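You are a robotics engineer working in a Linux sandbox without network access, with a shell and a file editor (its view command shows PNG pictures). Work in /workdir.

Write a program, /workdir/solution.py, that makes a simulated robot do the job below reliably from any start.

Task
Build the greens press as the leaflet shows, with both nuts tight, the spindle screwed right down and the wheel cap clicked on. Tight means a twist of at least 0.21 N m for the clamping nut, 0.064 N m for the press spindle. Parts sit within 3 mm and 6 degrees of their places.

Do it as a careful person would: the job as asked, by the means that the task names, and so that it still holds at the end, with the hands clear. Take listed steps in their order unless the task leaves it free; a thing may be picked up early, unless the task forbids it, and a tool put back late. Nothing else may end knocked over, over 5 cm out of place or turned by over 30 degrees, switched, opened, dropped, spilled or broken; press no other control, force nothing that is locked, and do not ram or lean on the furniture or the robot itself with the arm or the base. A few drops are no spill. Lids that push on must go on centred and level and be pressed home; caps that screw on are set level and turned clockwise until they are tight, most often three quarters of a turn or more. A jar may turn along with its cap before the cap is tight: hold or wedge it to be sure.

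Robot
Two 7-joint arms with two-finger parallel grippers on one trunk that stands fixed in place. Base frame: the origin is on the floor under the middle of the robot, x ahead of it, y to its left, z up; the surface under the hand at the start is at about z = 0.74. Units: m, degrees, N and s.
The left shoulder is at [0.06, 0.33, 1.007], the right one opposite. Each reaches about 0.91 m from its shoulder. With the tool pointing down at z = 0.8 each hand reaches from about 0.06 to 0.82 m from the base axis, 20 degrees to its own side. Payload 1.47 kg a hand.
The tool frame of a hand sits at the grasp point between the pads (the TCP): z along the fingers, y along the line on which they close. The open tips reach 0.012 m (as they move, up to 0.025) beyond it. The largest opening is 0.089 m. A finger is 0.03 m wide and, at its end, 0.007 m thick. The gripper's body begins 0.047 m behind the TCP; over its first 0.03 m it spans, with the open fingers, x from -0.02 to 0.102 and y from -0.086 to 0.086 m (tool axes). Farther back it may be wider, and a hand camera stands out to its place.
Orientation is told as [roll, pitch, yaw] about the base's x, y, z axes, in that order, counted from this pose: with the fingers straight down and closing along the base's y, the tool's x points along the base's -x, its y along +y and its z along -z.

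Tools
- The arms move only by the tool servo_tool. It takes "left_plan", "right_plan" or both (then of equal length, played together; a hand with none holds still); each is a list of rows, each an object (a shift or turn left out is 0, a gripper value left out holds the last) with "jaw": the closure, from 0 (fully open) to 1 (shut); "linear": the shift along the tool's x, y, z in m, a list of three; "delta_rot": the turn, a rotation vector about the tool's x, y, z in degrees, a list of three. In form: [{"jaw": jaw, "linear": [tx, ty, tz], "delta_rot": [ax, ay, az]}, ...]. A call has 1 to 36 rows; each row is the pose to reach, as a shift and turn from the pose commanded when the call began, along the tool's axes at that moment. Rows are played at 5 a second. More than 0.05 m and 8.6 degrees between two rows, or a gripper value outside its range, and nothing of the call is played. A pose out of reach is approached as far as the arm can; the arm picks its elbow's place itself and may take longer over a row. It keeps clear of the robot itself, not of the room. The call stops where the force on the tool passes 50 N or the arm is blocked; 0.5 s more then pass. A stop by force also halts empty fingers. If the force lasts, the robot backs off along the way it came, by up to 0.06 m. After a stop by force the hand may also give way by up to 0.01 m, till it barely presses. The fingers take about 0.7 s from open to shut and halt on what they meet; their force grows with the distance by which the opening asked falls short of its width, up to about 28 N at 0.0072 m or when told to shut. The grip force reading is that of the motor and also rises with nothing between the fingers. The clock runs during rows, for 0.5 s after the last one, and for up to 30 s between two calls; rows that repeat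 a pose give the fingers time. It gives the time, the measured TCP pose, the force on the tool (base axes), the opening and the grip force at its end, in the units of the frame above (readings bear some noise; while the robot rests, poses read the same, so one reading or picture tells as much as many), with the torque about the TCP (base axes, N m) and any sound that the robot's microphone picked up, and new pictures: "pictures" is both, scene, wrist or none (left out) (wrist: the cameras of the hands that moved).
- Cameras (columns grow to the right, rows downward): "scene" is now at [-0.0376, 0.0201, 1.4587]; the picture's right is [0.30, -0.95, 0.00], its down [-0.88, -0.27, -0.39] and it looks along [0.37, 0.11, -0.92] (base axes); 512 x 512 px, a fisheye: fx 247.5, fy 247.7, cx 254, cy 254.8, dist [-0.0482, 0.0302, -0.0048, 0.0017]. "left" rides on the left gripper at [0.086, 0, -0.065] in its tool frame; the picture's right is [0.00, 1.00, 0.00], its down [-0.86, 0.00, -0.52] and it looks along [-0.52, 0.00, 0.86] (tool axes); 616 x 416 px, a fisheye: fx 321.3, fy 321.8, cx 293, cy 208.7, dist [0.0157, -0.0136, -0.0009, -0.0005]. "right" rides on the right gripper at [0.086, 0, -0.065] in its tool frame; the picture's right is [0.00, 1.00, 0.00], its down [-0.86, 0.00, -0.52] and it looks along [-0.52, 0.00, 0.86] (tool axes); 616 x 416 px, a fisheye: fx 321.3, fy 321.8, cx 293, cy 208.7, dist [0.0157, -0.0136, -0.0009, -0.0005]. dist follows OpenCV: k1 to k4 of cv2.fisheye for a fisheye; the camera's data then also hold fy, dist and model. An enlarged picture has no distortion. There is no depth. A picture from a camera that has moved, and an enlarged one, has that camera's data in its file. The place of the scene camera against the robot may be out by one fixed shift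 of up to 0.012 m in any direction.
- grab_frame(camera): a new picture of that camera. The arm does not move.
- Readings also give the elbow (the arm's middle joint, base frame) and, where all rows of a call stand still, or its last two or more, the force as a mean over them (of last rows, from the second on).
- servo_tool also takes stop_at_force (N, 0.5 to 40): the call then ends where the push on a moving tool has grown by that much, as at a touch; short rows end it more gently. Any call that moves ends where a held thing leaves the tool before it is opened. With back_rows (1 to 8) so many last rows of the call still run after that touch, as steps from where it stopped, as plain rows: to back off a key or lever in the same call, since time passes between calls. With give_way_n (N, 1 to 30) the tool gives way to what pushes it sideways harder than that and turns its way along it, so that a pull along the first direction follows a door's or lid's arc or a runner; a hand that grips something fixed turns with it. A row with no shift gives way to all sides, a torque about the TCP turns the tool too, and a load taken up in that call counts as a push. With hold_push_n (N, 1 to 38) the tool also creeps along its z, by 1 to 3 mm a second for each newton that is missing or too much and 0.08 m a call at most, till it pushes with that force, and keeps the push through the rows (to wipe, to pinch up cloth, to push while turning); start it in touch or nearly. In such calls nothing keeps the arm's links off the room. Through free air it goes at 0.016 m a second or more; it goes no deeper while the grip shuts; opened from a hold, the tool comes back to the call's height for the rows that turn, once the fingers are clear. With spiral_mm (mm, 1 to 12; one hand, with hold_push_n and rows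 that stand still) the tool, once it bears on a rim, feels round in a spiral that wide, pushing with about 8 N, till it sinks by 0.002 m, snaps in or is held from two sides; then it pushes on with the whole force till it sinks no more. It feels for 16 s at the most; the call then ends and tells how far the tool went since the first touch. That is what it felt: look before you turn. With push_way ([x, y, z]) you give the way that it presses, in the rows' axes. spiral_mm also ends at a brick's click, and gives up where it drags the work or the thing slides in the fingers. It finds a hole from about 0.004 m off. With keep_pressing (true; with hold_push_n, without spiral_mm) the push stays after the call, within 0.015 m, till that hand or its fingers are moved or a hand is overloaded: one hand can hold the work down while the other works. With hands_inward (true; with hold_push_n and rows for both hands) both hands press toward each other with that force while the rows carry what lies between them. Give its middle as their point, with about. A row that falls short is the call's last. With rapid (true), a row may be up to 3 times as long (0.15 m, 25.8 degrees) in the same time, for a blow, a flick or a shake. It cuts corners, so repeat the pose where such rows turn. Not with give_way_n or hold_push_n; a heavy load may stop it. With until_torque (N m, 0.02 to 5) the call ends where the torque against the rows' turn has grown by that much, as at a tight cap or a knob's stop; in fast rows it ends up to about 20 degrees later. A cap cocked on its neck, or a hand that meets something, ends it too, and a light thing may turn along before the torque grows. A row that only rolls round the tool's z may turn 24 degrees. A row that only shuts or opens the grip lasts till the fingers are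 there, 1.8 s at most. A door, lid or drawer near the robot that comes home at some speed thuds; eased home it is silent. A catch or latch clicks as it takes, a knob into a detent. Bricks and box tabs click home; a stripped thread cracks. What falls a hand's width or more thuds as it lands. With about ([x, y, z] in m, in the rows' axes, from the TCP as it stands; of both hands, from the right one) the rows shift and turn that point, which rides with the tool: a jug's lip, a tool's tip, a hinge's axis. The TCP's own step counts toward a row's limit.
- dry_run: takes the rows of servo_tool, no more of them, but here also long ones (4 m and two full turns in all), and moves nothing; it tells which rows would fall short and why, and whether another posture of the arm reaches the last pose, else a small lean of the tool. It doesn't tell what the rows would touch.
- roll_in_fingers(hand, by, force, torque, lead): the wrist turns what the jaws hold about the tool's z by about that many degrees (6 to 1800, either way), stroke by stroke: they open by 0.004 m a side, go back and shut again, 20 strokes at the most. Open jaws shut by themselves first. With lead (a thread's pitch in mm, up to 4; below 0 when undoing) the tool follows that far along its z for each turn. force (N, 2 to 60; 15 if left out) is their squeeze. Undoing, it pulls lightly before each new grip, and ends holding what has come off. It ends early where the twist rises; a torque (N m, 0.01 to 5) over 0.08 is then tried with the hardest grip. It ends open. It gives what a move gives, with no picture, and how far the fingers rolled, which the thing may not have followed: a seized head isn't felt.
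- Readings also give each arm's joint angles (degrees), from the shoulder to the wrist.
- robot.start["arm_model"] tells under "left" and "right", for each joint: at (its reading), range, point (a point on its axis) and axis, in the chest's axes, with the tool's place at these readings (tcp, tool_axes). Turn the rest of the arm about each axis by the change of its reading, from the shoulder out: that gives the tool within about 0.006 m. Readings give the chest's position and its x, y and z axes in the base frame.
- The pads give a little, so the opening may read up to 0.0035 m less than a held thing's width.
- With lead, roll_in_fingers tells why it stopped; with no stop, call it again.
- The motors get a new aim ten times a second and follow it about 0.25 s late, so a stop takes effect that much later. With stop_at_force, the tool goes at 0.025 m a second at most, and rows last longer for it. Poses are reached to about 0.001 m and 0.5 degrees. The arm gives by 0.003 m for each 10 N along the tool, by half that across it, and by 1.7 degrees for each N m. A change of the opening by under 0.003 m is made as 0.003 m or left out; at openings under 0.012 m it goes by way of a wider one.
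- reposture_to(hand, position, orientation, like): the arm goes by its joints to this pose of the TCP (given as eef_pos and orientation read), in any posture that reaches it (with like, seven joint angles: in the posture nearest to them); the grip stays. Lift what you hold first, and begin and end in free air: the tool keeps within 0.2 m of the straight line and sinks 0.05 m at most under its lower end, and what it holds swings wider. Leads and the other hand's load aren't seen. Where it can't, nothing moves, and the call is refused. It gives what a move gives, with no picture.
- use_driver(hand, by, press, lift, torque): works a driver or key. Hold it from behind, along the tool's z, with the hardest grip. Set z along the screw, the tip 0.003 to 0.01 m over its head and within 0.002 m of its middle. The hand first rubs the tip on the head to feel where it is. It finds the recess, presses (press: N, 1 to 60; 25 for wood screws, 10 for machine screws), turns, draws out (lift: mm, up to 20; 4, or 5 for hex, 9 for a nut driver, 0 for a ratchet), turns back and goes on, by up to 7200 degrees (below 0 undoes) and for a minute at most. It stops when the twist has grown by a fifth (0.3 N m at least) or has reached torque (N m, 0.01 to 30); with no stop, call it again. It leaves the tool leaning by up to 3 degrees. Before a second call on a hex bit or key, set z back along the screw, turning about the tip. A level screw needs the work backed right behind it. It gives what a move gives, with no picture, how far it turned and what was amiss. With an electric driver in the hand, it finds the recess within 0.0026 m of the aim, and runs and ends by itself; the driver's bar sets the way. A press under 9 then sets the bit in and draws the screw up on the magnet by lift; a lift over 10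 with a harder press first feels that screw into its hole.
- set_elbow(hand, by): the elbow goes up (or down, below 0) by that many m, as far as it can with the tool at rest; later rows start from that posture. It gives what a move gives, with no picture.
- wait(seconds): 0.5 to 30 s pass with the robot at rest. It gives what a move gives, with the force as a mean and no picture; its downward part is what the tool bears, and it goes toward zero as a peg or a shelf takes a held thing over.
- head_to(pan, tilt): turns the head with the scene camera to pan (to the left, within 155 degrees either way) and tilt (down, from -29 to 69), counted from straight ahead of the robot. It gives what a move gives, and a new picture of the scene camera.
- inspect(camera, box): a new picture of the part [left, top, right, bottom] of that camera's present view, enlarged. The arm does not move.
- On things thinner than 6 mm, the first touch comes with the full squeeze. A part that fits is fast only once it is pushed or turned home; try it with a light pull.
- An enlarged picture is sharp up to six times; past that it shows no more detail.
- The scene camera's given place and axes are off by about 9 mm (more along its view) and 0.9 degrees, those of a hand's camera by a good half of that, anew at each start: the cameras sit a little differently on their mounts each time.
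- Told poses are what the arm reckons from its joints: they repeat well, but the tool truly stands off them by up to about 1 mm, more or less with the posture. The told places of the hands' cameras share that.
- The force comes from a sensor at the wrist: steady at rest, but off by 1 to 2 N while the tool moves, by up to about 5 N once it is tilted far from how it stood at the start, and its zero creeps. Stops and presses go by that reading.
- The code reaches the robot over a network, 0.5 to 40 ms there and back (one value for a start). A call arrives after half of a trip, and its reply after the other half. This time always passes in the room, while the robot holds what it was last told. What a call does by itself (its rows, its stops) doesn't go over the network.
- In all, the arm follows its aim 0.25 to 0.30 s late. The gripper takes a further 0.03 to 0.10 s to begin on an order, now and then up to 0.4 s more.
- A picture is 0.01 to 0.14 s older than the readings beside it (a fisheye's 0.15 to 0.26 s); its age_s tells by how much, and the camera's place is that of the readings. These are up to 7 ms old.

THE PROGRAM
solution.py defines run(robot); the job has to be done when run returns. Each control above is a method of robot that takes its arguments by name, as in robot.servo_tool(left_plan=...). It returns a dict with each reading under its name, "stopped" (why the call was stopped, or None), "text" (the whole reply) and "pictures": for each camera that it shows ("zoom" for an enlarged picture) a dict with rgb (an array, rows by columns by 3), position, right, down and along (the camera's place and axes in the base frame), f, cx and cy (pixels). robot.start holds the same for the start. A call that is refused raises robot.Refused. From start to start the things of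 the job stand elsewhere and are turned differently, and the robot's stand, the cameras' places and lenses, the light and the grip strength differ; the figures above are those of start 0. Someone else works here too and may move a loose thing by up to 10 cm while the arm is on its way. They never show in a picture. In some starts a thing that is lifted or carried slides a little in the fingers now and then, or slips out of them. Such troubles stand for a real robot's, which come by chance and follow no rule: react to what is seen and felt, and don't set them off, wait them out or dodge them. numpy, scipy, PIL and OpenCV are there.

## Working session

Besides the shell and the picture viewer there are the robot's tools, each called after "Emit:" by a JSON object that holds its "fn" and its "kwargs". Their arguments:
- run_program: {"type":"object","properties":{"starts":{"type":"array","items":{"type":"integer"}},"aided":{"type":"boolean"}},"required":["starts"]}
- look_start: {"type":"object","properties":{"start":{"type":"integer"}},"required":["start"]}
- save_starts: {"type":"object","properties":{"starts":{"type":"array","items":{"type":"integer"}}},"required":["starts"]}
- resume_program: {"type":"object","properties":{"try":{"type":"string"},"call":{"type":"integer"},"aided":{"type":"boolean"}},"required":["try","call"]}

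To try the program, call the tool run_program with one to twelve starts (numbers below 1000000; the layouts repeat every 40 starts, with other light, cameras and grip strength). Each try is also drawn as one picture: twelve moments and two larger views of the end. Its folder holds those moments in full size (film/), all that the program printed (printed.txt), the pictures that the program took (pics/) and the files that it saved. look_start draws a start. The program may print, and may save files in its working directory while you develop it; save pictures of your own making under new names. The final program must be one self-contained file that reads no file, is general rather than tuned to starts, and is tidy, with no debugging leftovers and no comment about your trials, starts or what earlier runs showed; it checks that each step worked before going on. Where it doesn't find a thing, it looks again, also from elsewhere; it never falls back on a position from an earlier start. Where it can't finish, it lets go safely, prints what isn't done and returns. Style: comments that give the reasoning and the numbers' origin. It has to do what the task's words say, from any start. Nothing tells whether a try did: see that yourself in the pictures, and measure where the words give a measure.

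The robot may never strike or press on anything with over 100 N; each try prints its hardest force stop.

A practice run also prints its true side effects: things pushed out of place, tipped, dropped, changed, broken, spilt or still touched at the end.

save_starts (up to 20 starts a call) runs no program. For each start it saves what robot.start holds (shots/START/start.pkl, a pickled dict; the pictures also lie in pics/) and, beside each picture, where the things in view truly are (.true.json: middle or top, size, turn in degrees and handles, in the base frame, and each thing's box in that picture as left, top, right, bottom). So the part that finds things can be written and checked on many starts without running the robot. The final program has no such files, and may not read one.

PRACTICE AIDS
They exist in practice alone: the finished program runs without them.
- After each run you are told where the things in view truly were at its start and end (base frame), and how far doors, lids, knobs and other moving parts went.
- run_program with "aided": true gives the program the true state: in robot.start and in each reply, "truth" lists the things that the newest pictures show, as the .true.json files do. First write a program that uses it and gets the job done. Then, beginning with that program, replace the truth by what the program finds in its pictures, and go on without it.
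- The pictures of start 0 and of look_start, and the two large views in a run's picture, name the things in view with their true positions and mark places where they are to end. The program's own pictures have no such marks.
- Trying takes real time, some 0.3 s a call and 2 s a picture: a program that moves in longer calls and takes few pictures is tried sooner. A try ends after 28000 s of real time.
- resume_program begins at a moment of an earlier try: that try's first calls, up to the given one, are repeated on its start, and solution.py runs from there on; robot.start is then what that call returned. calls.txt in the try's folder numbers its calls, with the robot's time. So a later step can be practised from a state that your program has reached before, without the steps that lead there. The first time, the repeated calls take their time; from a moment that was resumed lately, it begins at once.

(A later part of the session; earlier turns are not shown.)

```bash
cd /workdir; cat src/p8_job* src/p4_find*
```

```text
# --------------------------------------------------------------------------
# The job
# --------------------------------------------------------------------------

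class Step:
    """One part and its seat (mm, degrees) on a base. `mate` is what it has to be lined up with.

    The part is brought to `entry` mm above its seat; the rest of the way it is
    screwed or pressed. Or it is let go `drop` mm above its seat, and slides there."""

    def __init__(self, shape, z, x=0, yaw=0, base=STAND, mate=None, entry=0.0, drop=0.0):
        self.shape, self.base, self.mate = shape, base, mate
        self.seat, self.entry, self.drop = standing(x * MM, 0, z * MM, yaw), entry * MM, drop * MM


RODS = (ROD_X, -ROD_X)
# The leaflet's order. Each height is the sum of the parts' sizes below it.
# The rods thicken at 160 mm. A beam held by its middle jams there at the slightest tilt,
# while a free one finds its way; so it is let go just above, with both rods through it.
# The threads begin 7.6 mm (nut) and 9.3 mm (spindle) before their ends, as felt by the hand.
STEPS = [Step(DISH, 10), Step(TRIVET, 14, yaw=45), Step(CUP, 26), Step(PLATE, 30),
         *[Step(SLEEVE, 10, x, mate=STAND) for x in RODS],
         Step(BEAM, 120, drop=44),
         *[Step(SPACER, 132, x, mate=STAND) for x in RODS],
         Step(BUSH, 122, mate=BEAM),
         Step(BEAM, 148, drop=16),
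         *[Step(WASHER, 160, x, mate=STAND) for x in RODS],
         *[Step(NUT, 168, x, mate=STAND, entry=7.6) for x in RODS],
         Step(SPINDLE, 112, mate=BUSH, entry=9.3),
         Step(WHEEL, 67, base=SQUARED_SPINDLE),
         Step(CAP, 85, base=SQUARED_SPINDLE, mate=SQUARED_SPINDLE)]
# Pitch (mm) and twist (N m): about half as much again as the 0.21 and 0.064 that count as tight.
THREADS = {NUT: (1.25, 0.3), SPINDLE: (1.5, 0.1)}
FIRM = 38           # N: push fits take up to about 35
TRIES = 10


class Press(Workplace):
    def __init__(self, robot):
        super().__init__(robot)
        # One hand measures the stand and fits the parts, so that its errors cancel; the stand
        # is on the left. The other hand brings what that one can't reach.
        self.fitter = self.arms[1]
        self.fitted = []        # the stand and all that is on it

    def latest(self, shape):
        return next((thing for thing in reversed(self.fitted) if thing.shape is shape), None)

    def locate_stand(self):
        """Measure each rod from right above it. The fitted parts go with the stand."""
        self.fitted = self.fitted or self.find(STAND)
        arm, stand, rods = self.fitter, self.fitted[0], []
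        way = arm.outward(stand.pose[:3, 3])
        way += wrap(bearing(stand.pose[:3, 0]) - way, 180)
        for x in RODS:
            rod = carry(stand.pose, [(x * MM, 0, z * MM) for z in (155, 181, 215)])
            poses = [arm.raised(hand_pose(rod[2], way, 0, roll), self.things, MARGIN, OPEN)
                     for roll in (0, 10, -10, 20, -20)]
            self.go(arm, min(poses, key=arm.cost), OPEN)
            pose, support = self.measure([arm.close_up(rod[:2], 12 * MM)], stand, 8 * MM)
            if support < GLIMPSED:
                if self.fitted == [stand]:      # while it is bare, it can be sought like any part
                    self.forget(self.fitted.pop())
                raise Trouble("the stand's rods aren't where they were")
            rods.append(carry(pose, (x * MM, 0, 0)))
        change = standing(*np.mean(rods, axis=0), bearing(rods[0] - rods[1])) @ inverse(stand.pose)
        for thing in self.fitted:
            thing.pose = change @ thing.pose

    def locate_square(self, spindle):
        """Measure from two sides how the spindle's square has ended up."""
        arm, views, foot = self.fitter, [], spindle.pose[:3, 3]
        for way in (0, -100):
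            self.go(arm, hand_pose(foot + (0, 0, 0.125), arm.outward(foot) + way), OPEN)
            views.append(arm.close_up(foot + [(0, 0, 0.045), (0, 0, 0.095)], 20 * MM))
            views[-1].hidden_by = self.others(spindle)
        guess = search(views, SQUARED_SPINDLE, spindle.pose, 4 * MM, range(-45, 45, 3))
        pose, support = fit(views, SQUARED_SPINDLE, guess, [0.002, 0.002, 0.004, 0, 0, 3], 3 * MM)
        if support < GLIMPSED:
            raise Trouble("the spindle's square can't be made out")
        for _ in range(2):
            pose = pose @ turn("Z", edge_turn(views, SQUARED_SPINDLE, pose))
        spindle.shape, spindle.pose = SQUARED_SPINDLE, pose

    def upright_over(self, point):
        """The arm that can best point straight down at this point, and that pose."""
        def pose(arm):
            return hand_pose(point, arm.outward(point))

        arm = min(self.arms, key=lambda arm: arm.stretch(pose(arm)))
        if self.fitter.stretch(pose(self.fitter)) < LONGEST:
            arm = self.fitter
        return arm, arm.in_reach(pose(arm))

    def feel_top(self, part, seat, force=0):
        """Press on a part with the shut fingertips. Returns how far it then stands above its seat."""
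        arm, pose = self.upright_over(carry(seat, (0, 0, part.shape.height + tip_length(0))))
        above = arm.in_reach(arm.raised(pose, self.things, MARGIN, 0))
        self.go(arm, above, 0)
        arm.set_jaws(0)
        if force:
            arm.move(shift(z=-3 * MM) @ pose, 3 * MM, stop_at_force=TOUCH)
            for _ in range(2):
                arm.push(force)
            arm.move(shift(z=force * 0.3 * MM + 3 * MM) @ arm.pose)      # the arm gives by 0.3 mm a newton
        arm.move(shift(z=-5 * MM) @ pose, 2 * MM, stop_at_force=TOUCH)
        height = arm.pose[2, 3] - pose[2, 3]
        arm.move(above)
        return height

    def screw_down(self, part, seat):
        """Turn a nut or the spindle until it is tight, and feel that it is right down."""
        (pitch, torque), pinch = THREADS[part.shape], part.shape.pinches[0]
        height = pinch.low + tip_length(pinch.width)        # of the TCP above the part's underside
        arm, pose = self.upright_over(carry(part.pose, (0, 0, height)))
        self.go(arm, self.hover(arm, pose, part), OPEN)
        seen, support = self.measure([arm.close_up(part.points(), 10 * MM)], part, 3 * MM, 30)
        if support > SEEN:
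            pose[:2, 3] = seen[:2, 3]
        arm.set_jaws(pinch.width + 18 * MM)
        for _ in range(6):      # a call makes about three turns, and there are six or seven
            arm.move(pose, 5 * MM, stop_at_force=2 * TOUCH)
            stopped = arm.read(self.robot.roll_in_fingers(
                hand=arm.side, by=1800, force=15, torque=torque, lead=pitch))
            pose[2, 3] = max(arm.pose[2, 3], seat[2, 3] + height)
            part.pose = frame(pose[:3, 3] - (0, 0, height), seat[:3, :3])
            if stopped:
                break
        arm.move(self.hover(arm, arm.pose, part), 0.015)
        if "torque" not in (stopped or ""):
            raise Trouble(f"the {part.shape.name} doesn't get tight: {stopped}")
        if abs(gap := self.feel_top(part, part.pose) + part.pose[2, 3] - seat[2, 3]) > 2.5 * MM:
            raise Trouble(f"the {part.shape.name} is tight {gap / MM:.0f} mm above its seat")

    def bring(self, step, goal):
        """Move a part of the step's kind until it is seen to be at the goal. Returns it."""
        # A part that nothing guides is put down again if it is half the allowed 3 mm off.
        guided, puts = step.mate or step.drop or step.base is not STAND, 0
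        for _ in range(TRIES + 2):
            # A part that has slipped out may have landed just where it was to go.
            part = min(self.find(step.shape, [Thing(step.shape, goal)]),
                       key=lambda part: np.linalg.norm((part.pose - goal)[:3, 3]))
            miss = as_step(inverse(goal) @ part.pose)
            miss[2] -= np.clip(miss[2], -step.entry, 0)     # it may be partly screwed in already
            askew = abs(wrap(miss[5], step.shape.period)) if step.shape is TRIVET else 0
            near = np.linalg.norm(miss[:3]) < (4 if guided else min(2.6, 1.4 + 0.2 * puts)) * MM
            if near and max(askew, lean(part.pose)) < 3:
                return part
            moves = lean(part.pose) < 1 and plan_move(part, goal, [self.fitter], self.things, SLANTS_TO_FIT)
            if not moves:
                self.bring_closer(part, goal, self.fitter)
            elif self.sight(pick := moves[0]):
                self.take(pick)
                seat = moves[1].pose @ inverse(pick.hold)
                self.put_on(self.fitter, seat, pick.opening, self.latest(step.mate), step.drop)
                puts += 1
        raise Trouble(f"the {step.shape.name} doesn't come to rest at its place")

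    def fit_part(self, step):
        if step.shape in (DISH, BEAM):
            self.locate_stand()
        seat = self.latest(step.base).pose @ step.seat
        part = self.bring(step, shift(z=step.entry) @ seat)
        if step.shape in THREADS:
            self.screw_down(part, seat)
        if step.shape is NUT and (first := self.latest(NUT)):
            self.screw_down(first, first.pose)      # the second nut may have drawn the beams further down
        if step.shape is SPINDLE:
            self.locate_square(part)
        if step.shape is BUSH and (gap := self.feel_top(part, seat, FIRM)) > 2.5 * MM:
            raise Trouble(f"the bush stands {gap / MM:.0f} mm proud")
        if step.shape is CAP:
            self.feel_top(part, seat, FIRM)
            if not any("snap" in sound for arm in self.arms for sound in arm.heard):
                raise Trouble("the wheel cap didn't click")
        if step.shape is not SPINDLE:
            part.pose = seat
        self.loose.remove(part)
        self.fitted.append(part)

    def insist(self, action, *arguments):
        """Do something; after a mishap, clear up and try again."""
        for tries in range(TRIES):
            try:
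                if tries:
                    self.recover()
                return action(*arguments)
            except (Trouble, self.robot.Refused) as trouble:
                print(f"Mishap: {trouble}.")
        raise Trouble("it went wrong too often")

    def hands_off(self):
        self.recover()
        for arm in self.arms:
            self.park(arm)


def run(robot):
    press, steps = Press(robot), list(STEPS)
    try:
        press.insist(press.take_stock)
        while steps:
            press.insist(press.fit_part, steps[0])
            del steps[0]
        print("The press is built.")
    except Trouble:
        print("Not done: " + ", ".join(step.shape.name for step in steps) + ".")
    try:
        press.insist(press.hands_off)
    except Trouble:
        print("The hands could not be moved clear.")
# --------------------------------------------------------------------------
# Finding things anywhere on the table: first by colour, then by their edges
# --------------------------------------------------------------------------

class Survey:
    """Views of the table, laid over a grid of cells and layers above it.

    The colours of `screens` are not taken for those of the cells that they hide."""

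    CELL, LAYER = 2.5 * MM, 8 * MM
    AREA = ((0.1, 1.05), (-0.55, 0.95))     # a little more than the hands reach, in x and y
    # Where a dropped part may lie: on the table, on a flat part, on the press plate, on a fitted beam.
    PERCHES = (0, 10 * MM, 36 * MM, 132 * MM, 160 * MM)

    def __init__(self, views, screens=()):
        self.views, self.colours = views, [view.colours(view.table_hue()) for view in views]
        self.layers, self.maps = {}, {}
        self.grid = np.stack(np.meshgrid(*[np.arange(*span, self.CELL) for span in self.AREA],
                                         indexing="ij"), axis=-1)
        solid = [self.room(screens, (number + 0.5) * self.LAYER) < 1.5 * MM
                 for number in range(33 if screens else 0)]     # up to the leaflet's top
        self.skylines = [self.skyline(view, solid) for view in views]
        # The table top is the convex hull of the larger patches of its colour.
        blue = sum(((seen & BITS["table"] > 0) - 0.5) * weight for seen, weight, _ in self.layer(0)) > 0
        blue = cv2.morphologyEx(blue.astype(np.uint8), cv2.MORPH_OPEN, np.ones((9, 9)))
        self.table = np.zeros_like(blue)
        if blue.any():
            cv2.fillConvexPoly(self.table, cv2.convexHull(cv2.findNonZero(blue)), 1)
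        # How far each cell is from the table's edge; negative outside.
        self.inland = self.CELL * (cv2.distanceTransform(self.table, cv2.DIST_L2, 3)
                                   - cv2.distanceTransform(1 - self.table, cv2.DIST_L2, 3))

    def skyline(self, view, solid):
        """For each pixel, the highest layer in which its ray goes through a solid cell."""
        eye, highest = view.pose[:3, 3], np.zeros(view.open.shape, np.uint8)
        ground = view.on_level(np.dstack(np.indices(highest.shape)[::-1]), TABLE)
        for number, cells in enumerate(solid):
            points = ground + (eye - ground) * (number + 0.5) * self.LAYER / (eye[2] - TABLE)
            places = ((points[..., 1::-1] - self.grid[0, 0, ::-1]) / self.CELL).astype(np.float32)
            highest[cv2.remap(cells.astype(np.uint8), places, None, cv2.INTER_NEAREST) > 0] = number
        return highest

    def layer(self, number):
        """For each view: the colours seen at a layer's cells, their weight, and if nothing is in front."""
        if number not in self.layers:
            points = np.insert(self.grid, 2, TABLE + (number + 0.5) * self.LAYER, axis=2).astype(np.float32)
            self.layers[number] = []
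            for view, colours, skyline in zip(self.views, self.colours, self.skylines):
                pixels, rays = view.pixels(points).astype(np.float32), view.pose[:3, 3] - points
                # Steep views count most, since little is hidden from them.
                steep = (rays[..., 2] / np.linalg.norm(rays, axis=2)) ** 6
                weight = (255 * steep * (steep > 0.02) * view.shows(pixels)).astype(np.uint8)
                seen, highest = (cv2.remap(image, pixels, None, cv2.INTER_NEAREST)
                                 for image in (colours, skyline))
                self.layers[number].append((seen, weight, highest <= number))
        return self.layers[number]

    def evidence(self, colour, number):
        """Three maps: that a cell is filled with this colour, that it is free, and that it is unlike it.

        One view that sees the table or a wooden holder through a cell proves it free.
        Beyond the table's edge the grey floor tells little either way."""
        if (colour, number) not in self.maps:
            filled, total, free = np.zeros((3, *self.table.shape), np.float32)
            for seen, weight, clear in self.layer(number):
                own, ground = seen & BITS[colour] > 0, seen & (BITS["table"] | BITS["wood"]) > 0
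                filled, total = filled + own * clear * weight, total + clear * weight
                free = np.maximum(free, (weight > 0) * ~own * np.float32(0.4 + 0.6 * ground))
            self.maps[colour, number] = (filled / (total + 0.3) * np.float32(0.7 + 0.3 * self.table),
                                         np.where(self.table, free, np.float32(0.8)), np.ceil(free))
        return self.maps[colour, number]

    def average(self, colour, kind, points):
        """The mean evidence at these points, with their origin put on each cell in turn."""
        return sum(np.roll(self.evidence(colour, int(max(0, z) / self.LAYER))[kind],
                           (-round(x / self.CELL), -round(y / self.CELL)), axis=(0, 1))
                   for x, y, z in points) / len(points)

    def room(self, things, height=2 * MM):
        """A map of how far each cell is from these things at a height above the table, up to 0.1 m."""
        room = np.full(self.grid.shape[:2], 0.1)
        for thing in things:
            near = np.abs(self.grid - thing.middle()[:2]).max(axis=2) < thing.shape.radius + 0.1
            points = np.insert(self.grid[near], 2, TABLE + height, axis=1)
            room[near] = np.minimum(room[near], thing.distance(points))
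        return room

    def matches(self, shape, rest, height, allowed, count, least):
        """The allowed places at this height where the shape's colour fills it and ends round it."""
        bulk = carry(rest, shape.body)
        # The border: points a little outside the shape, as seen from above.
        ways = np.random.default_rng(0).uniform(0, 360, len(bulk))
        border = bulk + (5 * MM + shape.radius / 8) * np.array([heading(way) for way in ways])
        plumb = border[:, None] * (1, 1, 0) + np.linspace((0, 0, MM), (0, 0, bulk[:, 2].max()), 30)
        gaps = shape.distance(carry(inverse(rest), plumb)).min(axis=1)
        border = border[gaps > 0.6 * gaps.max()][:32]

        yaws = shape.yaws(rest, 9 * MM)
        poses = [standing(0, 0, height, yaw) for yaw in yaws]
        # Squaring the border's share tells a whole thing from the rim of a larger one.
        scores = np.array([self.average(shape.colour, 0, carry(pose, bulk[:32])) * allowed
                           * self.average(shape.colour, 2 if height else 1, carry(pose, border)) ** 2
                           for pose in poses])
        size = np.linalg.norm(bulk[:, :2], axis=1).max()
        for _ in range(count):
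            k, i, j = np.unravel_index(scores.argmax(), scores.shape)
            if scores[k, i, j] < least:
                break
            yield scores[k, i, j], Thing(shape, shift(*self.grid[i, j], TABLE) @ poses[k] @ rest)
            near = np.linalg.norm(self.grid - self.grid[i, j], axis=2) < max(0.02, size / 2)
            # A long thing may lie the other way round, so that stays open.
            alike = (np.abs(wrap(yaws - yaws[k])) < 95) | (abs(rest[2, 2]) > 0.99)
            scores[alike[:, None, None] & near] = 0

    def within(self, points, distance):
        """A map of the cells this close to any of these points."""
        return np.any([np.linalg.norm(self.grid - point[:2], axis=2) < distance for point in points], axis=0)

    def detect(self, shape, known, area, strayed=False, hints=()):
        """Likely things of this shape in an area, besides the known ones, as (score, thing); best first.

        A part that has strayed may lie any way up, and on top of others. `hints` are poses to try."""
        self.maps = {key: maps for key, maps in self.maps.items() if key[0] == shape.colour}    # saves memory
        # Parts may overhang the table. Only the wooden block shares its place with another thing.
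        area, solid = area & (self.inland > -4 * MM), [other for other in known if other.shape is not BLOCK]
        leads = [(0.9, Thing(shape, pose)) for pose in hints]
        if shape is SPINDLE:
            leads += [(0.9, Thing(shape, other.pose)) for other in known if other.shape is BLOCK]
        # The floor, the wall and the stand are grey and white, which makes for many false leads.
        many = 14 if shape.radius < 0.02 else 5
        # The leaflet's drawings look like parts, and nothing stays on its slope.
        area &= self.room([other for other in known if other.shape is LEAFLET]) > 0.012
        for height in self.PERCHES if strayed else (0,):
            allowed = area & (self.room(solid, height + (5 if strayed else 2) * MM) > 0)
            if height:
                allowed &= self.room(known, height - 7 * MM) < 0
            count, least = many if height < 0.02 else 3, 0.1 if strayed else 0.2
            for rest in (*shape.rests, *shape.falls * strayed) if allowed.any() else ():
                leads += self.matches(shape, rest, height, allowed, count, least)
        for view in self.views:
            view.hidden_by = known
        results = []
        for colour, thing in leads:
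            body = thing.points()
            views = sorted(self.views, key=lambda view: view.scale(thing.middle())
                           * view.sees(body[:30]).mean())[-2:]
            span = 6 * MM + max(shape.radius, shape.height * np.sin(np.radians(lean(thing.pose)))) / 8
            thing.pose, support = fit(
                views, shape, search(views, shape, thing.pose, span, thing.likely_turns(8)),
                [0.005, 0.005, 0.004 * strayed, 3 * strayed, 3 * strayed, 4], span / 3)
            # What is mostly hidden may match by chance, with the colour of what hides it.
            screens = [other for other in known
                       if other.shape is LEAFLET or (strayed and other.shape.colour == shape.colour)]
            hidden = np.any([other.hides(body, views[-1].pose[:3, 3]) for other in screens], axis=0).mean()
            results.append((colour * support * (1 - hidden), thing))
        found = []
        for score, thing in sorted(results, key=lambda result: -result[0]):
            if not any(thing.overlaps(other, 0.35 if strayed else 0.1) for other in known + [t for _, t in found]):
                found.append((score, thing))
        return found
```

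```bash
cd /workdir; cat src/p3_vision*
```

```text
# --------------------------------------------------------------------------
# Pictures, and fitting shapes to the edges in them
# --------------------------------------------------------------------------

# Bounds on (warmth, greenness, lightness): log ratios of the colour channels, counted from
# those of the blue table, which takes out the camera's colour cast and exposure.
COLOURS = {"table": ((-0.2, -0.07, -9), (0.13, 0.07, 9)),
           "white": ((0.22, -0.08, -0.15), (0.55, 0.08, 9)),
           "black": ((0.13, -0.08, -9), (0.55, 0.08, -0.3)),
           "metal": ((0.13, -0.08, -9), (0.55, 0.08, 9)),
           "green": ((-0.2, 0.12, -9), (0.4, 9, 9)),
           "red": ((0.55, -9, -9), (9, -0.17, 9)),
           "brass": ((0.5, 0.07, -9), (9, 9, 9)),
           "wood": ((0.58, -0.1, -9), (1.25, 0.1, 9))}
BITS = {name: np.uint8(1 << number) for number, name in enumerate(COLOURS)}


class View:
    """A picture with its camera. `hand` holds the balls of the hand that is in it."""

    def __init__(self, picture, fix=np.eye(4), hand=()):
        axes = np.array([picture["right"], picture["down"], picture["along"]], float).T
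        self.told = frame(picture["position"], Rotation.from_matrix(axes).as_matrix())
        self.focal = np.array([picture["f"], picture.get("fy", picture["f"])])
        self.centre = np.array([picture["cx"], picture["cy"]])
        self.fisheye = picture.get("dist")
        self.rgb = np.asarray(picture["rgb"])
        # On a log scale an edge between two dark faces counts like one between bright ones.
        self.tone = cv2.GaussianBlur(np.log(self.rgb.astype(np.float32) + 30), (0, 0), 0.8)
        self.hidden_by = []     # things that may stand in the way
        self.hand = hand
        self.correct(fix)

    def correct(self, fix):
        """Go from the camera's told pose to its true one, and blank out the fingers."""
        self.pose = self.told @ fix
        self.open = np.zeros(self.rgb.shape[:2], np.uint8)
        self.open[3:-3, 3:-3] = 1
        for *centre, radius in self.hand:
            local = carry(inverse(self.pose), centre)
            if local[2] > 0.5 * np.linalg.norm(local) > radius:
                ring = local + (radius + MM) * np.array([heading(a) for a in range(0, 360, 30)])
                cv2.fillConvexPoly(self.open, self.lens(ring).astype(np.int32), 0)

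    def hues(self):
        red, green, blue = cv2.split(np.log(cv2.GaussianBlur(self.rgb.astype(np.float32), (0, 0), 0.7) + 12))
        return np.dstack([red - blue, green - (red + blue) / 2, (red + green + blue) / 3])

    def table_hue(self):
        """In a wide view, the table is the bluest large thing in sight."""
        hues = self.hues()
        return np.median(hues[hues[..., 0] < np.percentile(hues[..., 0], 8) + 0.08], axis=0)

    def colours(self, table_hue):
        """A map of the picture with a bit set for each colour that a pixel may have."""
        hues = self.hues() - table_hue
        return sum(np.all((hues > low) & (hues < high), axis=2) * BITS[name]
                   for name, (low, high) in COLOURS.items())

    def bend(self, angle):
        return 1 + sum(k * angle ** (2 * i + 2) for i, k in enumerate(self.fisheye))

    def lens(self, local):
        """Pixels of points given in the camera's frame."""
        if self.fisheye is None:
            flat = local[..., :2] / np.maximum(local[..., 2:], 1e-6)
        else:
            off = np.linalg.norm(local[..., :2], axis=-1, keepdims=True) + 1e-12
            angle = np.arctan2(off, local[..., 2:])
            flat = local[..., :2] / off * angle * self.bend(np.minimum(angle, 1.3))
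        return flat * self.focal + self.centre

    def pixels(self, points):
        return self.lens(carry(inverse(self.pose), points))

    def on_level(self, pixels, z):
        """Where the rays through these pixels meet the height z."""
        flat = (np.asarray(pixels, float) - self.centre) / self.focal
        ahead = np.ones(flat.shape[:-1] + (1,))
        if self.fisheye is not None:
            angle = bent = np.linalg.norm(flat, axis=-1, keepdims=True) + 1e-12
            for _ in range(6):
                angle = bent / self.bend(angle)
            flat, ahead = flat / bent * np.sin(angle), np.cos(angle)
        rays = np.concatenate([flat, ahead], axis=-1) @ self.pose[:3, :3].T
        return self.pose[:3, 3] + rays * (z - self.pose[2, 3]) / np.minimum(rays[..., 2:], -1e-3)

    def shows(self, pixels):
        """Whether these pixels lie in the picture and clear of the fingers."""
        if not pixels.size:
            return np.zeros(pixels.shape[:-1], bool)
        grid = pixels.reshape(len(pixels), -1, 2).astype(np.float32)
        return cv2.remap(self.open, grid, None, cv2.INTER_NEAREST).reshape(pixels.shape[:-1]) > 0

    def sees(self, points):
        """Whether these points are in the picture, with no other thing in front of them."""
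        seen = self.shows(self.pixels(points))
        for other in self.hidden_by:
            seen[seen] = ~other.hides(points[seen], self.pose[:3, 3])
        return seen

    def scale(self, point):
        """Pixels per metre at this point."""
        return self.focal[0] / np.linalg.norm(point - self.pose[:3, 3])

    def edges(self, shape, pose):
        """The edge points of a shape (in its frame) that this picture should show."""
        spacing = np.clip(shape.radius / 18, 0.8 * MM, 4 * MM)
        points, ways = shape.edges(carry(inverse(pose), self.pose[:3, 3]), spacing)
        keep = self.sees(carry(pose, points))
        return points[keep], ways[keep]

    def outline(self, local_pose, points, ways):
        """Pixels and unit normals of edge points, for a pose in the camera's frame."""
        pixels = self.lens(carry(local_pose, points))
        along = self.lens(carry(local_pose, points + ways * 0.1 * MM)) - pixels
        along /= np.linalg.norm(along, axis=1, keepdims=True) + 1e-12
        return pixels, along[:, ::-1] * (1, -1)

    def nearest_edges(self, pixels, normals, reach):
        """Offset (px) along each normal to the likeliest edge, and how clear that edge is."""
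        offsets = np.arange(-int(reach) - 3, int(reach) + 4)
        profile = 0
        for aside in (-1.5, 0, 1.5):        # three lines side by side average the grain away
            start = pixels + aside * normals[:, ::-1] * (1, -1)
            grid = (start[:, None] + offsets[:, None] * normals[:, None]).astype(np.float32)
            profile = profile + cv2.remap(self.tone, grid, None, cv2.INTER_LINEAR,
                                          borderMode=cv2.BORDER_REPLICATE) / 3
        slope = np.linalg.norm(profile[:, 2:] - profile[:, :-2], axis=2) / 2
        before, here, after = slope[:, :-2], slope[:, 1:-1], slope[:, 2:]
        peak = (here >= before) & (here > after) & (here > 0.012)
        where = offsets[2:-2] + 0.5 * (after - before) / np.maximum(2 * here - before - after, 1e-6)
        clear = peak * here ** 2 / (here ** 2 + 0.035 ** 2)
        best = np.argmax(clear * np.exp(-2 * (where * peak / reach) ** 2), axis=1)
        rows = np.arange(len(pixels))
        return (where * peak)[rows, best], clear[rows, best]

    def edge_field(self, blur):
        """Edge direction at each pixel as a doubled angle, weighted by clearness and spread."""
        gx = cv2.Sobel(self.tone, -1, 1, 0, scale=1 / 8)
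        gy = cv2.Sobel(self.tone, -1, 0, 1, scale=1 / 8)
        xx, yy, xy = (gx * gx).sum(2), (gy * gy).sum(2), (gx * gy).sum(2)
        field = np.dstack([xx - yy, 2 * xy]) / (xx + yy + 0.05 ** 2)[..., None]
        return cv2.GaussianBlur(field, (0, 0), blur)


def search(views, shape, guess, span, yaws=(0,)):
    """The best pose on a grid of level shifts (up to `span`) and turns about the vertical."""
    step = max(span / 10, 0.5 * MM)
    line = np.arange(-span, span + step / 2, step)
    shifts = np.stack(np.meshgrid(line, line, [0.0]), axis=-1).reshape(-1, 3)
    middle = Thing(shape, guess).middle()
    poses = [shift(*middle) @ turn("Z", yaw) @ shift(*-middle) @ guess for yaw in yaws]
    scores = np.zeros((len(poses), len(shifts))) - 1e-3 * np.linalg.norm(shifts, axis=1)
    for view in views:
        field = view.edge_field(max(1.0, 0.7 * step * view.scale(guess[:3, 3])))
        for score, pose in zip(scores, poses):
            points, ways = view.edges(shape, pose)
            if len(points) >= 10:
                _, normals = view.outline(inverse(view.pose) @ pose, points, ways)
                doubled = np.c_[normals[:, 0] ** 2 - normals[:, 1] ** 2, 2 * normals.prod(axis=1)]
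                grid = view.pixels(carry(pose, points) + shifts[:, None]).astype(np.float32)
                score += (cv2.remap(field, grid, None, cv2.INTER_LINEAR) * doubled).sum(2).mean(1)
    best_pose, best_shift = np.unravel_index(scores.argmax(), scores.shape)
    return shift(*shifts[best_shift]) @ poses[best_pose]


def adjust(sightings, sigma, reach):
    """Robust least squares on the distances between model edges and picture edges.

    A sighting is (view, shape, place); place(x) gives the shape's pose in that
    camera's frame for the unknowns x, which are expected within `sigma` of 0.
    Edges are first sought within `reach` (m), then ever closer.
    Returns x and the share of the model's edges that the pictures confirm."""
    sigma = np.asarray(sigma, float)
    free, x = np.flatnonzero(sigma), np.zeros(len(sigma))
    support = 0.0
    for stage in np.geomspace(reach, 0.4 * MM, 4):
        samples = [view.edges(shape, view.pose @ place(x)) for view, shape, place in sightings]
        for _ in range(3):
            rows, misses, hits = [np.diag(1 / sigma[free])], [-x[free] / sigma[free]], []
            for (view, _, place), (points, ways) in zip(sightings, samples):
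                if len(points) < 10:
                    continue
                pose = place(x)
                scale = view.focal[0] / np.linalg.norm(carry(pose, points.mean(0)))
                window = max(2.0, stage * scale)
                pixels, normals = view.outline(pose, points, ways)
                offset, clear = view.nearest_edges(pixels, normals, window)
                hits.append((clear > 0.2) & (np.abs(offset) < max(1.2, 0.35 * MM * scale)))
                # Errors along an edge go together: a picture counts as 16 points, each good
                # to a third of the window.
                weight = (np.sqrt(clear * 16 / len(points)) * 3 / window) / (1 + (2 * offset / window) ** 2)
                slopes = []
                for i in free:
                    step = np.eye(len(x))[i] * sigma[i] * 1e-3
                    moved = view.lens(carry(place(x + step), points)) - pixels
                    slopes.append((moved * normals).sum(1) / step[i])
                rows.append(np.array(slopes).T * weight[:, None])
                misses.append(offset * weight)
            x[free] += np.linalg.lstsq(np.vstack(rows), np.concatenate(misses), rcond=None)[0]
            support = float(np.concatenate(hits).mean()) if hits else 0.0
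    return x, support


def fit(views, shape, guess, sigma, reach=2 * MM, pivot=None):
    """Refine a pose. `sigma` tells how far it may shift along and turn about the axes of `pivot`."""
    if pivot is None:
        pivot = frame(carry(guess, (0, 0, shape.height / 2)))

    def moved(x):
        return pivot @ small(x) @ inverse(pivot) @ guess

    x, support = adjust([(v, shape, lambda x, v=v: inverse(v.pose) @ moved(x)) for v in views],
                        sigma, reach)
    return moved(x), support


def identify(views, shape, foot, table_hue, others):
    """How a part has landed near this point: its pose, and the support for it (0 if it isn't there)."""
    colours = [view.colours(table_hue) & BITS[shape.colour] > 0 for view in views]

    def resting(axes, point):
        pose = frame(axes=axes[:3, :3])
        return shift(*point - Thing(shape, pose).foot()) @ pose

    def judge(pose, support):
        """A pose that accounts for more edges wins: a part may show all that another way up would."""
        part, edges, own = Thing(shape, pose), 0, [np.zeros(1)]
        for view, colour in zip(views, colours):
            edges += len(view.edges(shape, pose)[0])
            column, row = view.pixels(part.points()[view.sees(part.points())]).astype(int).T
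            own.append(colour[row, column])
        own = np.concatenate(own)
        # A few edges that peep out from behind another thing would match almost anywhere.
        possible = own.mean() > 0.4 and len(own) > 0.4 * len(shape.body) * len(views) and part.has_room(others)
        # What seems to float is wrong, unless it lies on a thing that hasn't been found.
        support -= 0.2 * (part.sunk(others, (0, 0, -5)) == 0)
        return edges * (support - 0.3) * own.mean() * (1 if possible else 0.3), support * possible, pose

    def refined(guess, reach):
        return judge(*fit(views, shape, guess, [0.004, 0.004, 0.006, 6, 6, 5], reach))

    def attempt(guess, span, yaws):
        return refined(search(views, shape, guess, span, yaws), span / 5)

    def best(results, count):
        return sorted(results, key=lambda result: -result[0])[:count]

    # First as if it lay level, there or on a flat part; then leaning every way.
    results = best([attempt(resting(rest, foot + (0, 0, lift)), 0.03, shape.yaws(rest, 5 * MM))
                    for rest in (*shape.rests, *shape.falls) for lift in (0, 11 * MM)], 2)
    if results[0][1] < 0.8:
        results += [attempt(resting(small(np.r_[0, 0, 0, heading(way) * tilt]) @ pose,
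                                    np.r_[Thing(shape, pose).middle()[:2], foot[2]]), 0.015, (-4, 0, 4))
                    for *_, pose in results for tilt in (10, 22) for way in range(0, 360, 60)]
    if best(results, 1)[0][1] < 0.8 and shape.radius < 0.03:
        # A small part may stand at any angle against another.
        floors = [foot, np.r_[foot[:2], TABLE]] if 4 * MM < foot[2] - TABLE < 0.03 else [foot]
        results += [attempt(resting(turn("Y", tilt), floor), 0.02, range(0, 360, 20))
                    for tilt in range(18, 170, 16) for floor in floors]
    if shape.rescues and not shape.reversible:
        # Which end is which, and how it is turned about its own axis, shows in only a few of its edges.
        pose, centre = best(results, 1)[0][2], shift(z=shape.body[:, 2].mean())
        results += [refined(pose @ centre @ turn("XZ", flip, spin) @ inverse(centre), 3 * MM)
                    for flip in (0, 180) for spin in range(0, max(1, shape.period), 15)]
    _, support, pose = best(results, 1)[0]
    if shape.reversible and lean(pose) > 100:
        pose = pose @ shape.flip
    # What lies nearly in one of its resting poses, or nearly on the table, does so exactly.
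    for rest in (*shape.rests, *shape.falls):
        if abs(lean(pose) - lean(rest)) < 2.5:
            middle, up = Thing(shape, pose).middle(), pose[:3, 2]
            righting = small(np.r_[0, 0, 0, heading(bearing(up) + 90) * (lean(rest) - lean(pose))])
            pose = shift(*middle) @ righting @ shift(*-middle) @ pose
            break
    height = Thing(shape, pose).foot()[2] - TABLE
    return shift(z=-height) @ pose if height < 2.5 * MM else pose, support


def edge_turn(views, shape, pose):
    """By how much the straight, level edges of a square thing are turned against this pose.

    On a small square the edges' directions tell that far better than their places do."""
    turns = []
    for view in views:
        points, ways = view.edges(shape, pose)
        points = carry(pose, points[np.abs(ways[:, :2]).max(axis=1) > 0.9999])
        pixels = view.pixels(points)
        field = view.edge_field(0.4 * MM * view.scale(points.mean(0)))
        across, up = cv2.remap(field, pixels[None].astype(np.float32), None, cv2.INTER_LINEAR)[0].T
        normal = np.arctan2(up, across) / 2
        along = view.on_level(pixels + np.c_[-np.sin(normal), np.cos(normal)], points[:, 2:]) - points
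        turns += [wrap(bearing(way) - bearing(pose[:3, 0]), 90) for way in along[np.hypot(across, up) > 0.15]]
    return float(np.median([angle for angle in turns if abs(angle) < 15] or [0]))


def calibrate(views, thing, span):
    """The correction of a hand camera's pose, from views of one thing lying on the table.

    Seen from several sides, the thing seems to stand in several places; the
    correction is the one that makes them agree. It is sought within `span`.
    Also returns the thing's pose and whether the views bear the result out."""
    shape, seen, supports = thing.shape, [], []
    for view in views:
        # Most of the error lies along the view, where it changes the apparent size.
        guesses = [search([view], shape, shift(z=dz) @ thing.pose, 2.5 * span, thing.likely_turns(3))
                   for dz in np.linspace(-span, span, 5)]
        pose, support = max((fit([view], shape, guess, [0.005] * 3 + [0.5, 0.5, 3]) for guess in guesses),
                            key=lambda result: result[1])
        seen.append(inverse(view.pose) @ pose)
        supports.append(support)

    # The camera's correction, about 5 mm and half a degree by the robot's description,
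    # then the thing's shift and turn on the table.
    sigma = np.array([0.006, 0.006, 0.01, 0.5, 0.5, 0.5, 0.02, 0.02, 0, 0, 0, 3])

    def misses(x):      # in units of what one picture and the arm's own reckoning are good to
        return np.array([as_step(inverse(view.pose @ small(x[:6]) @ local) @ thing.pose @ small(x[6:]))
                         for view, local in zip(views, seen)]) / [0.0004, 0.0004, 0.0004, 1, 1, 0.2]

    x = sigma * least_squares(lambda u: np.r_[misses(u * sigma).ravel(), u], np.zeros(12), loss="soft_l1").x
    agreed = min(supports) > 0.6 and np.abs(misses(x)).max() < 5
    return small(x[:6]), thing.pose @ small(x[6:]), agreed
```

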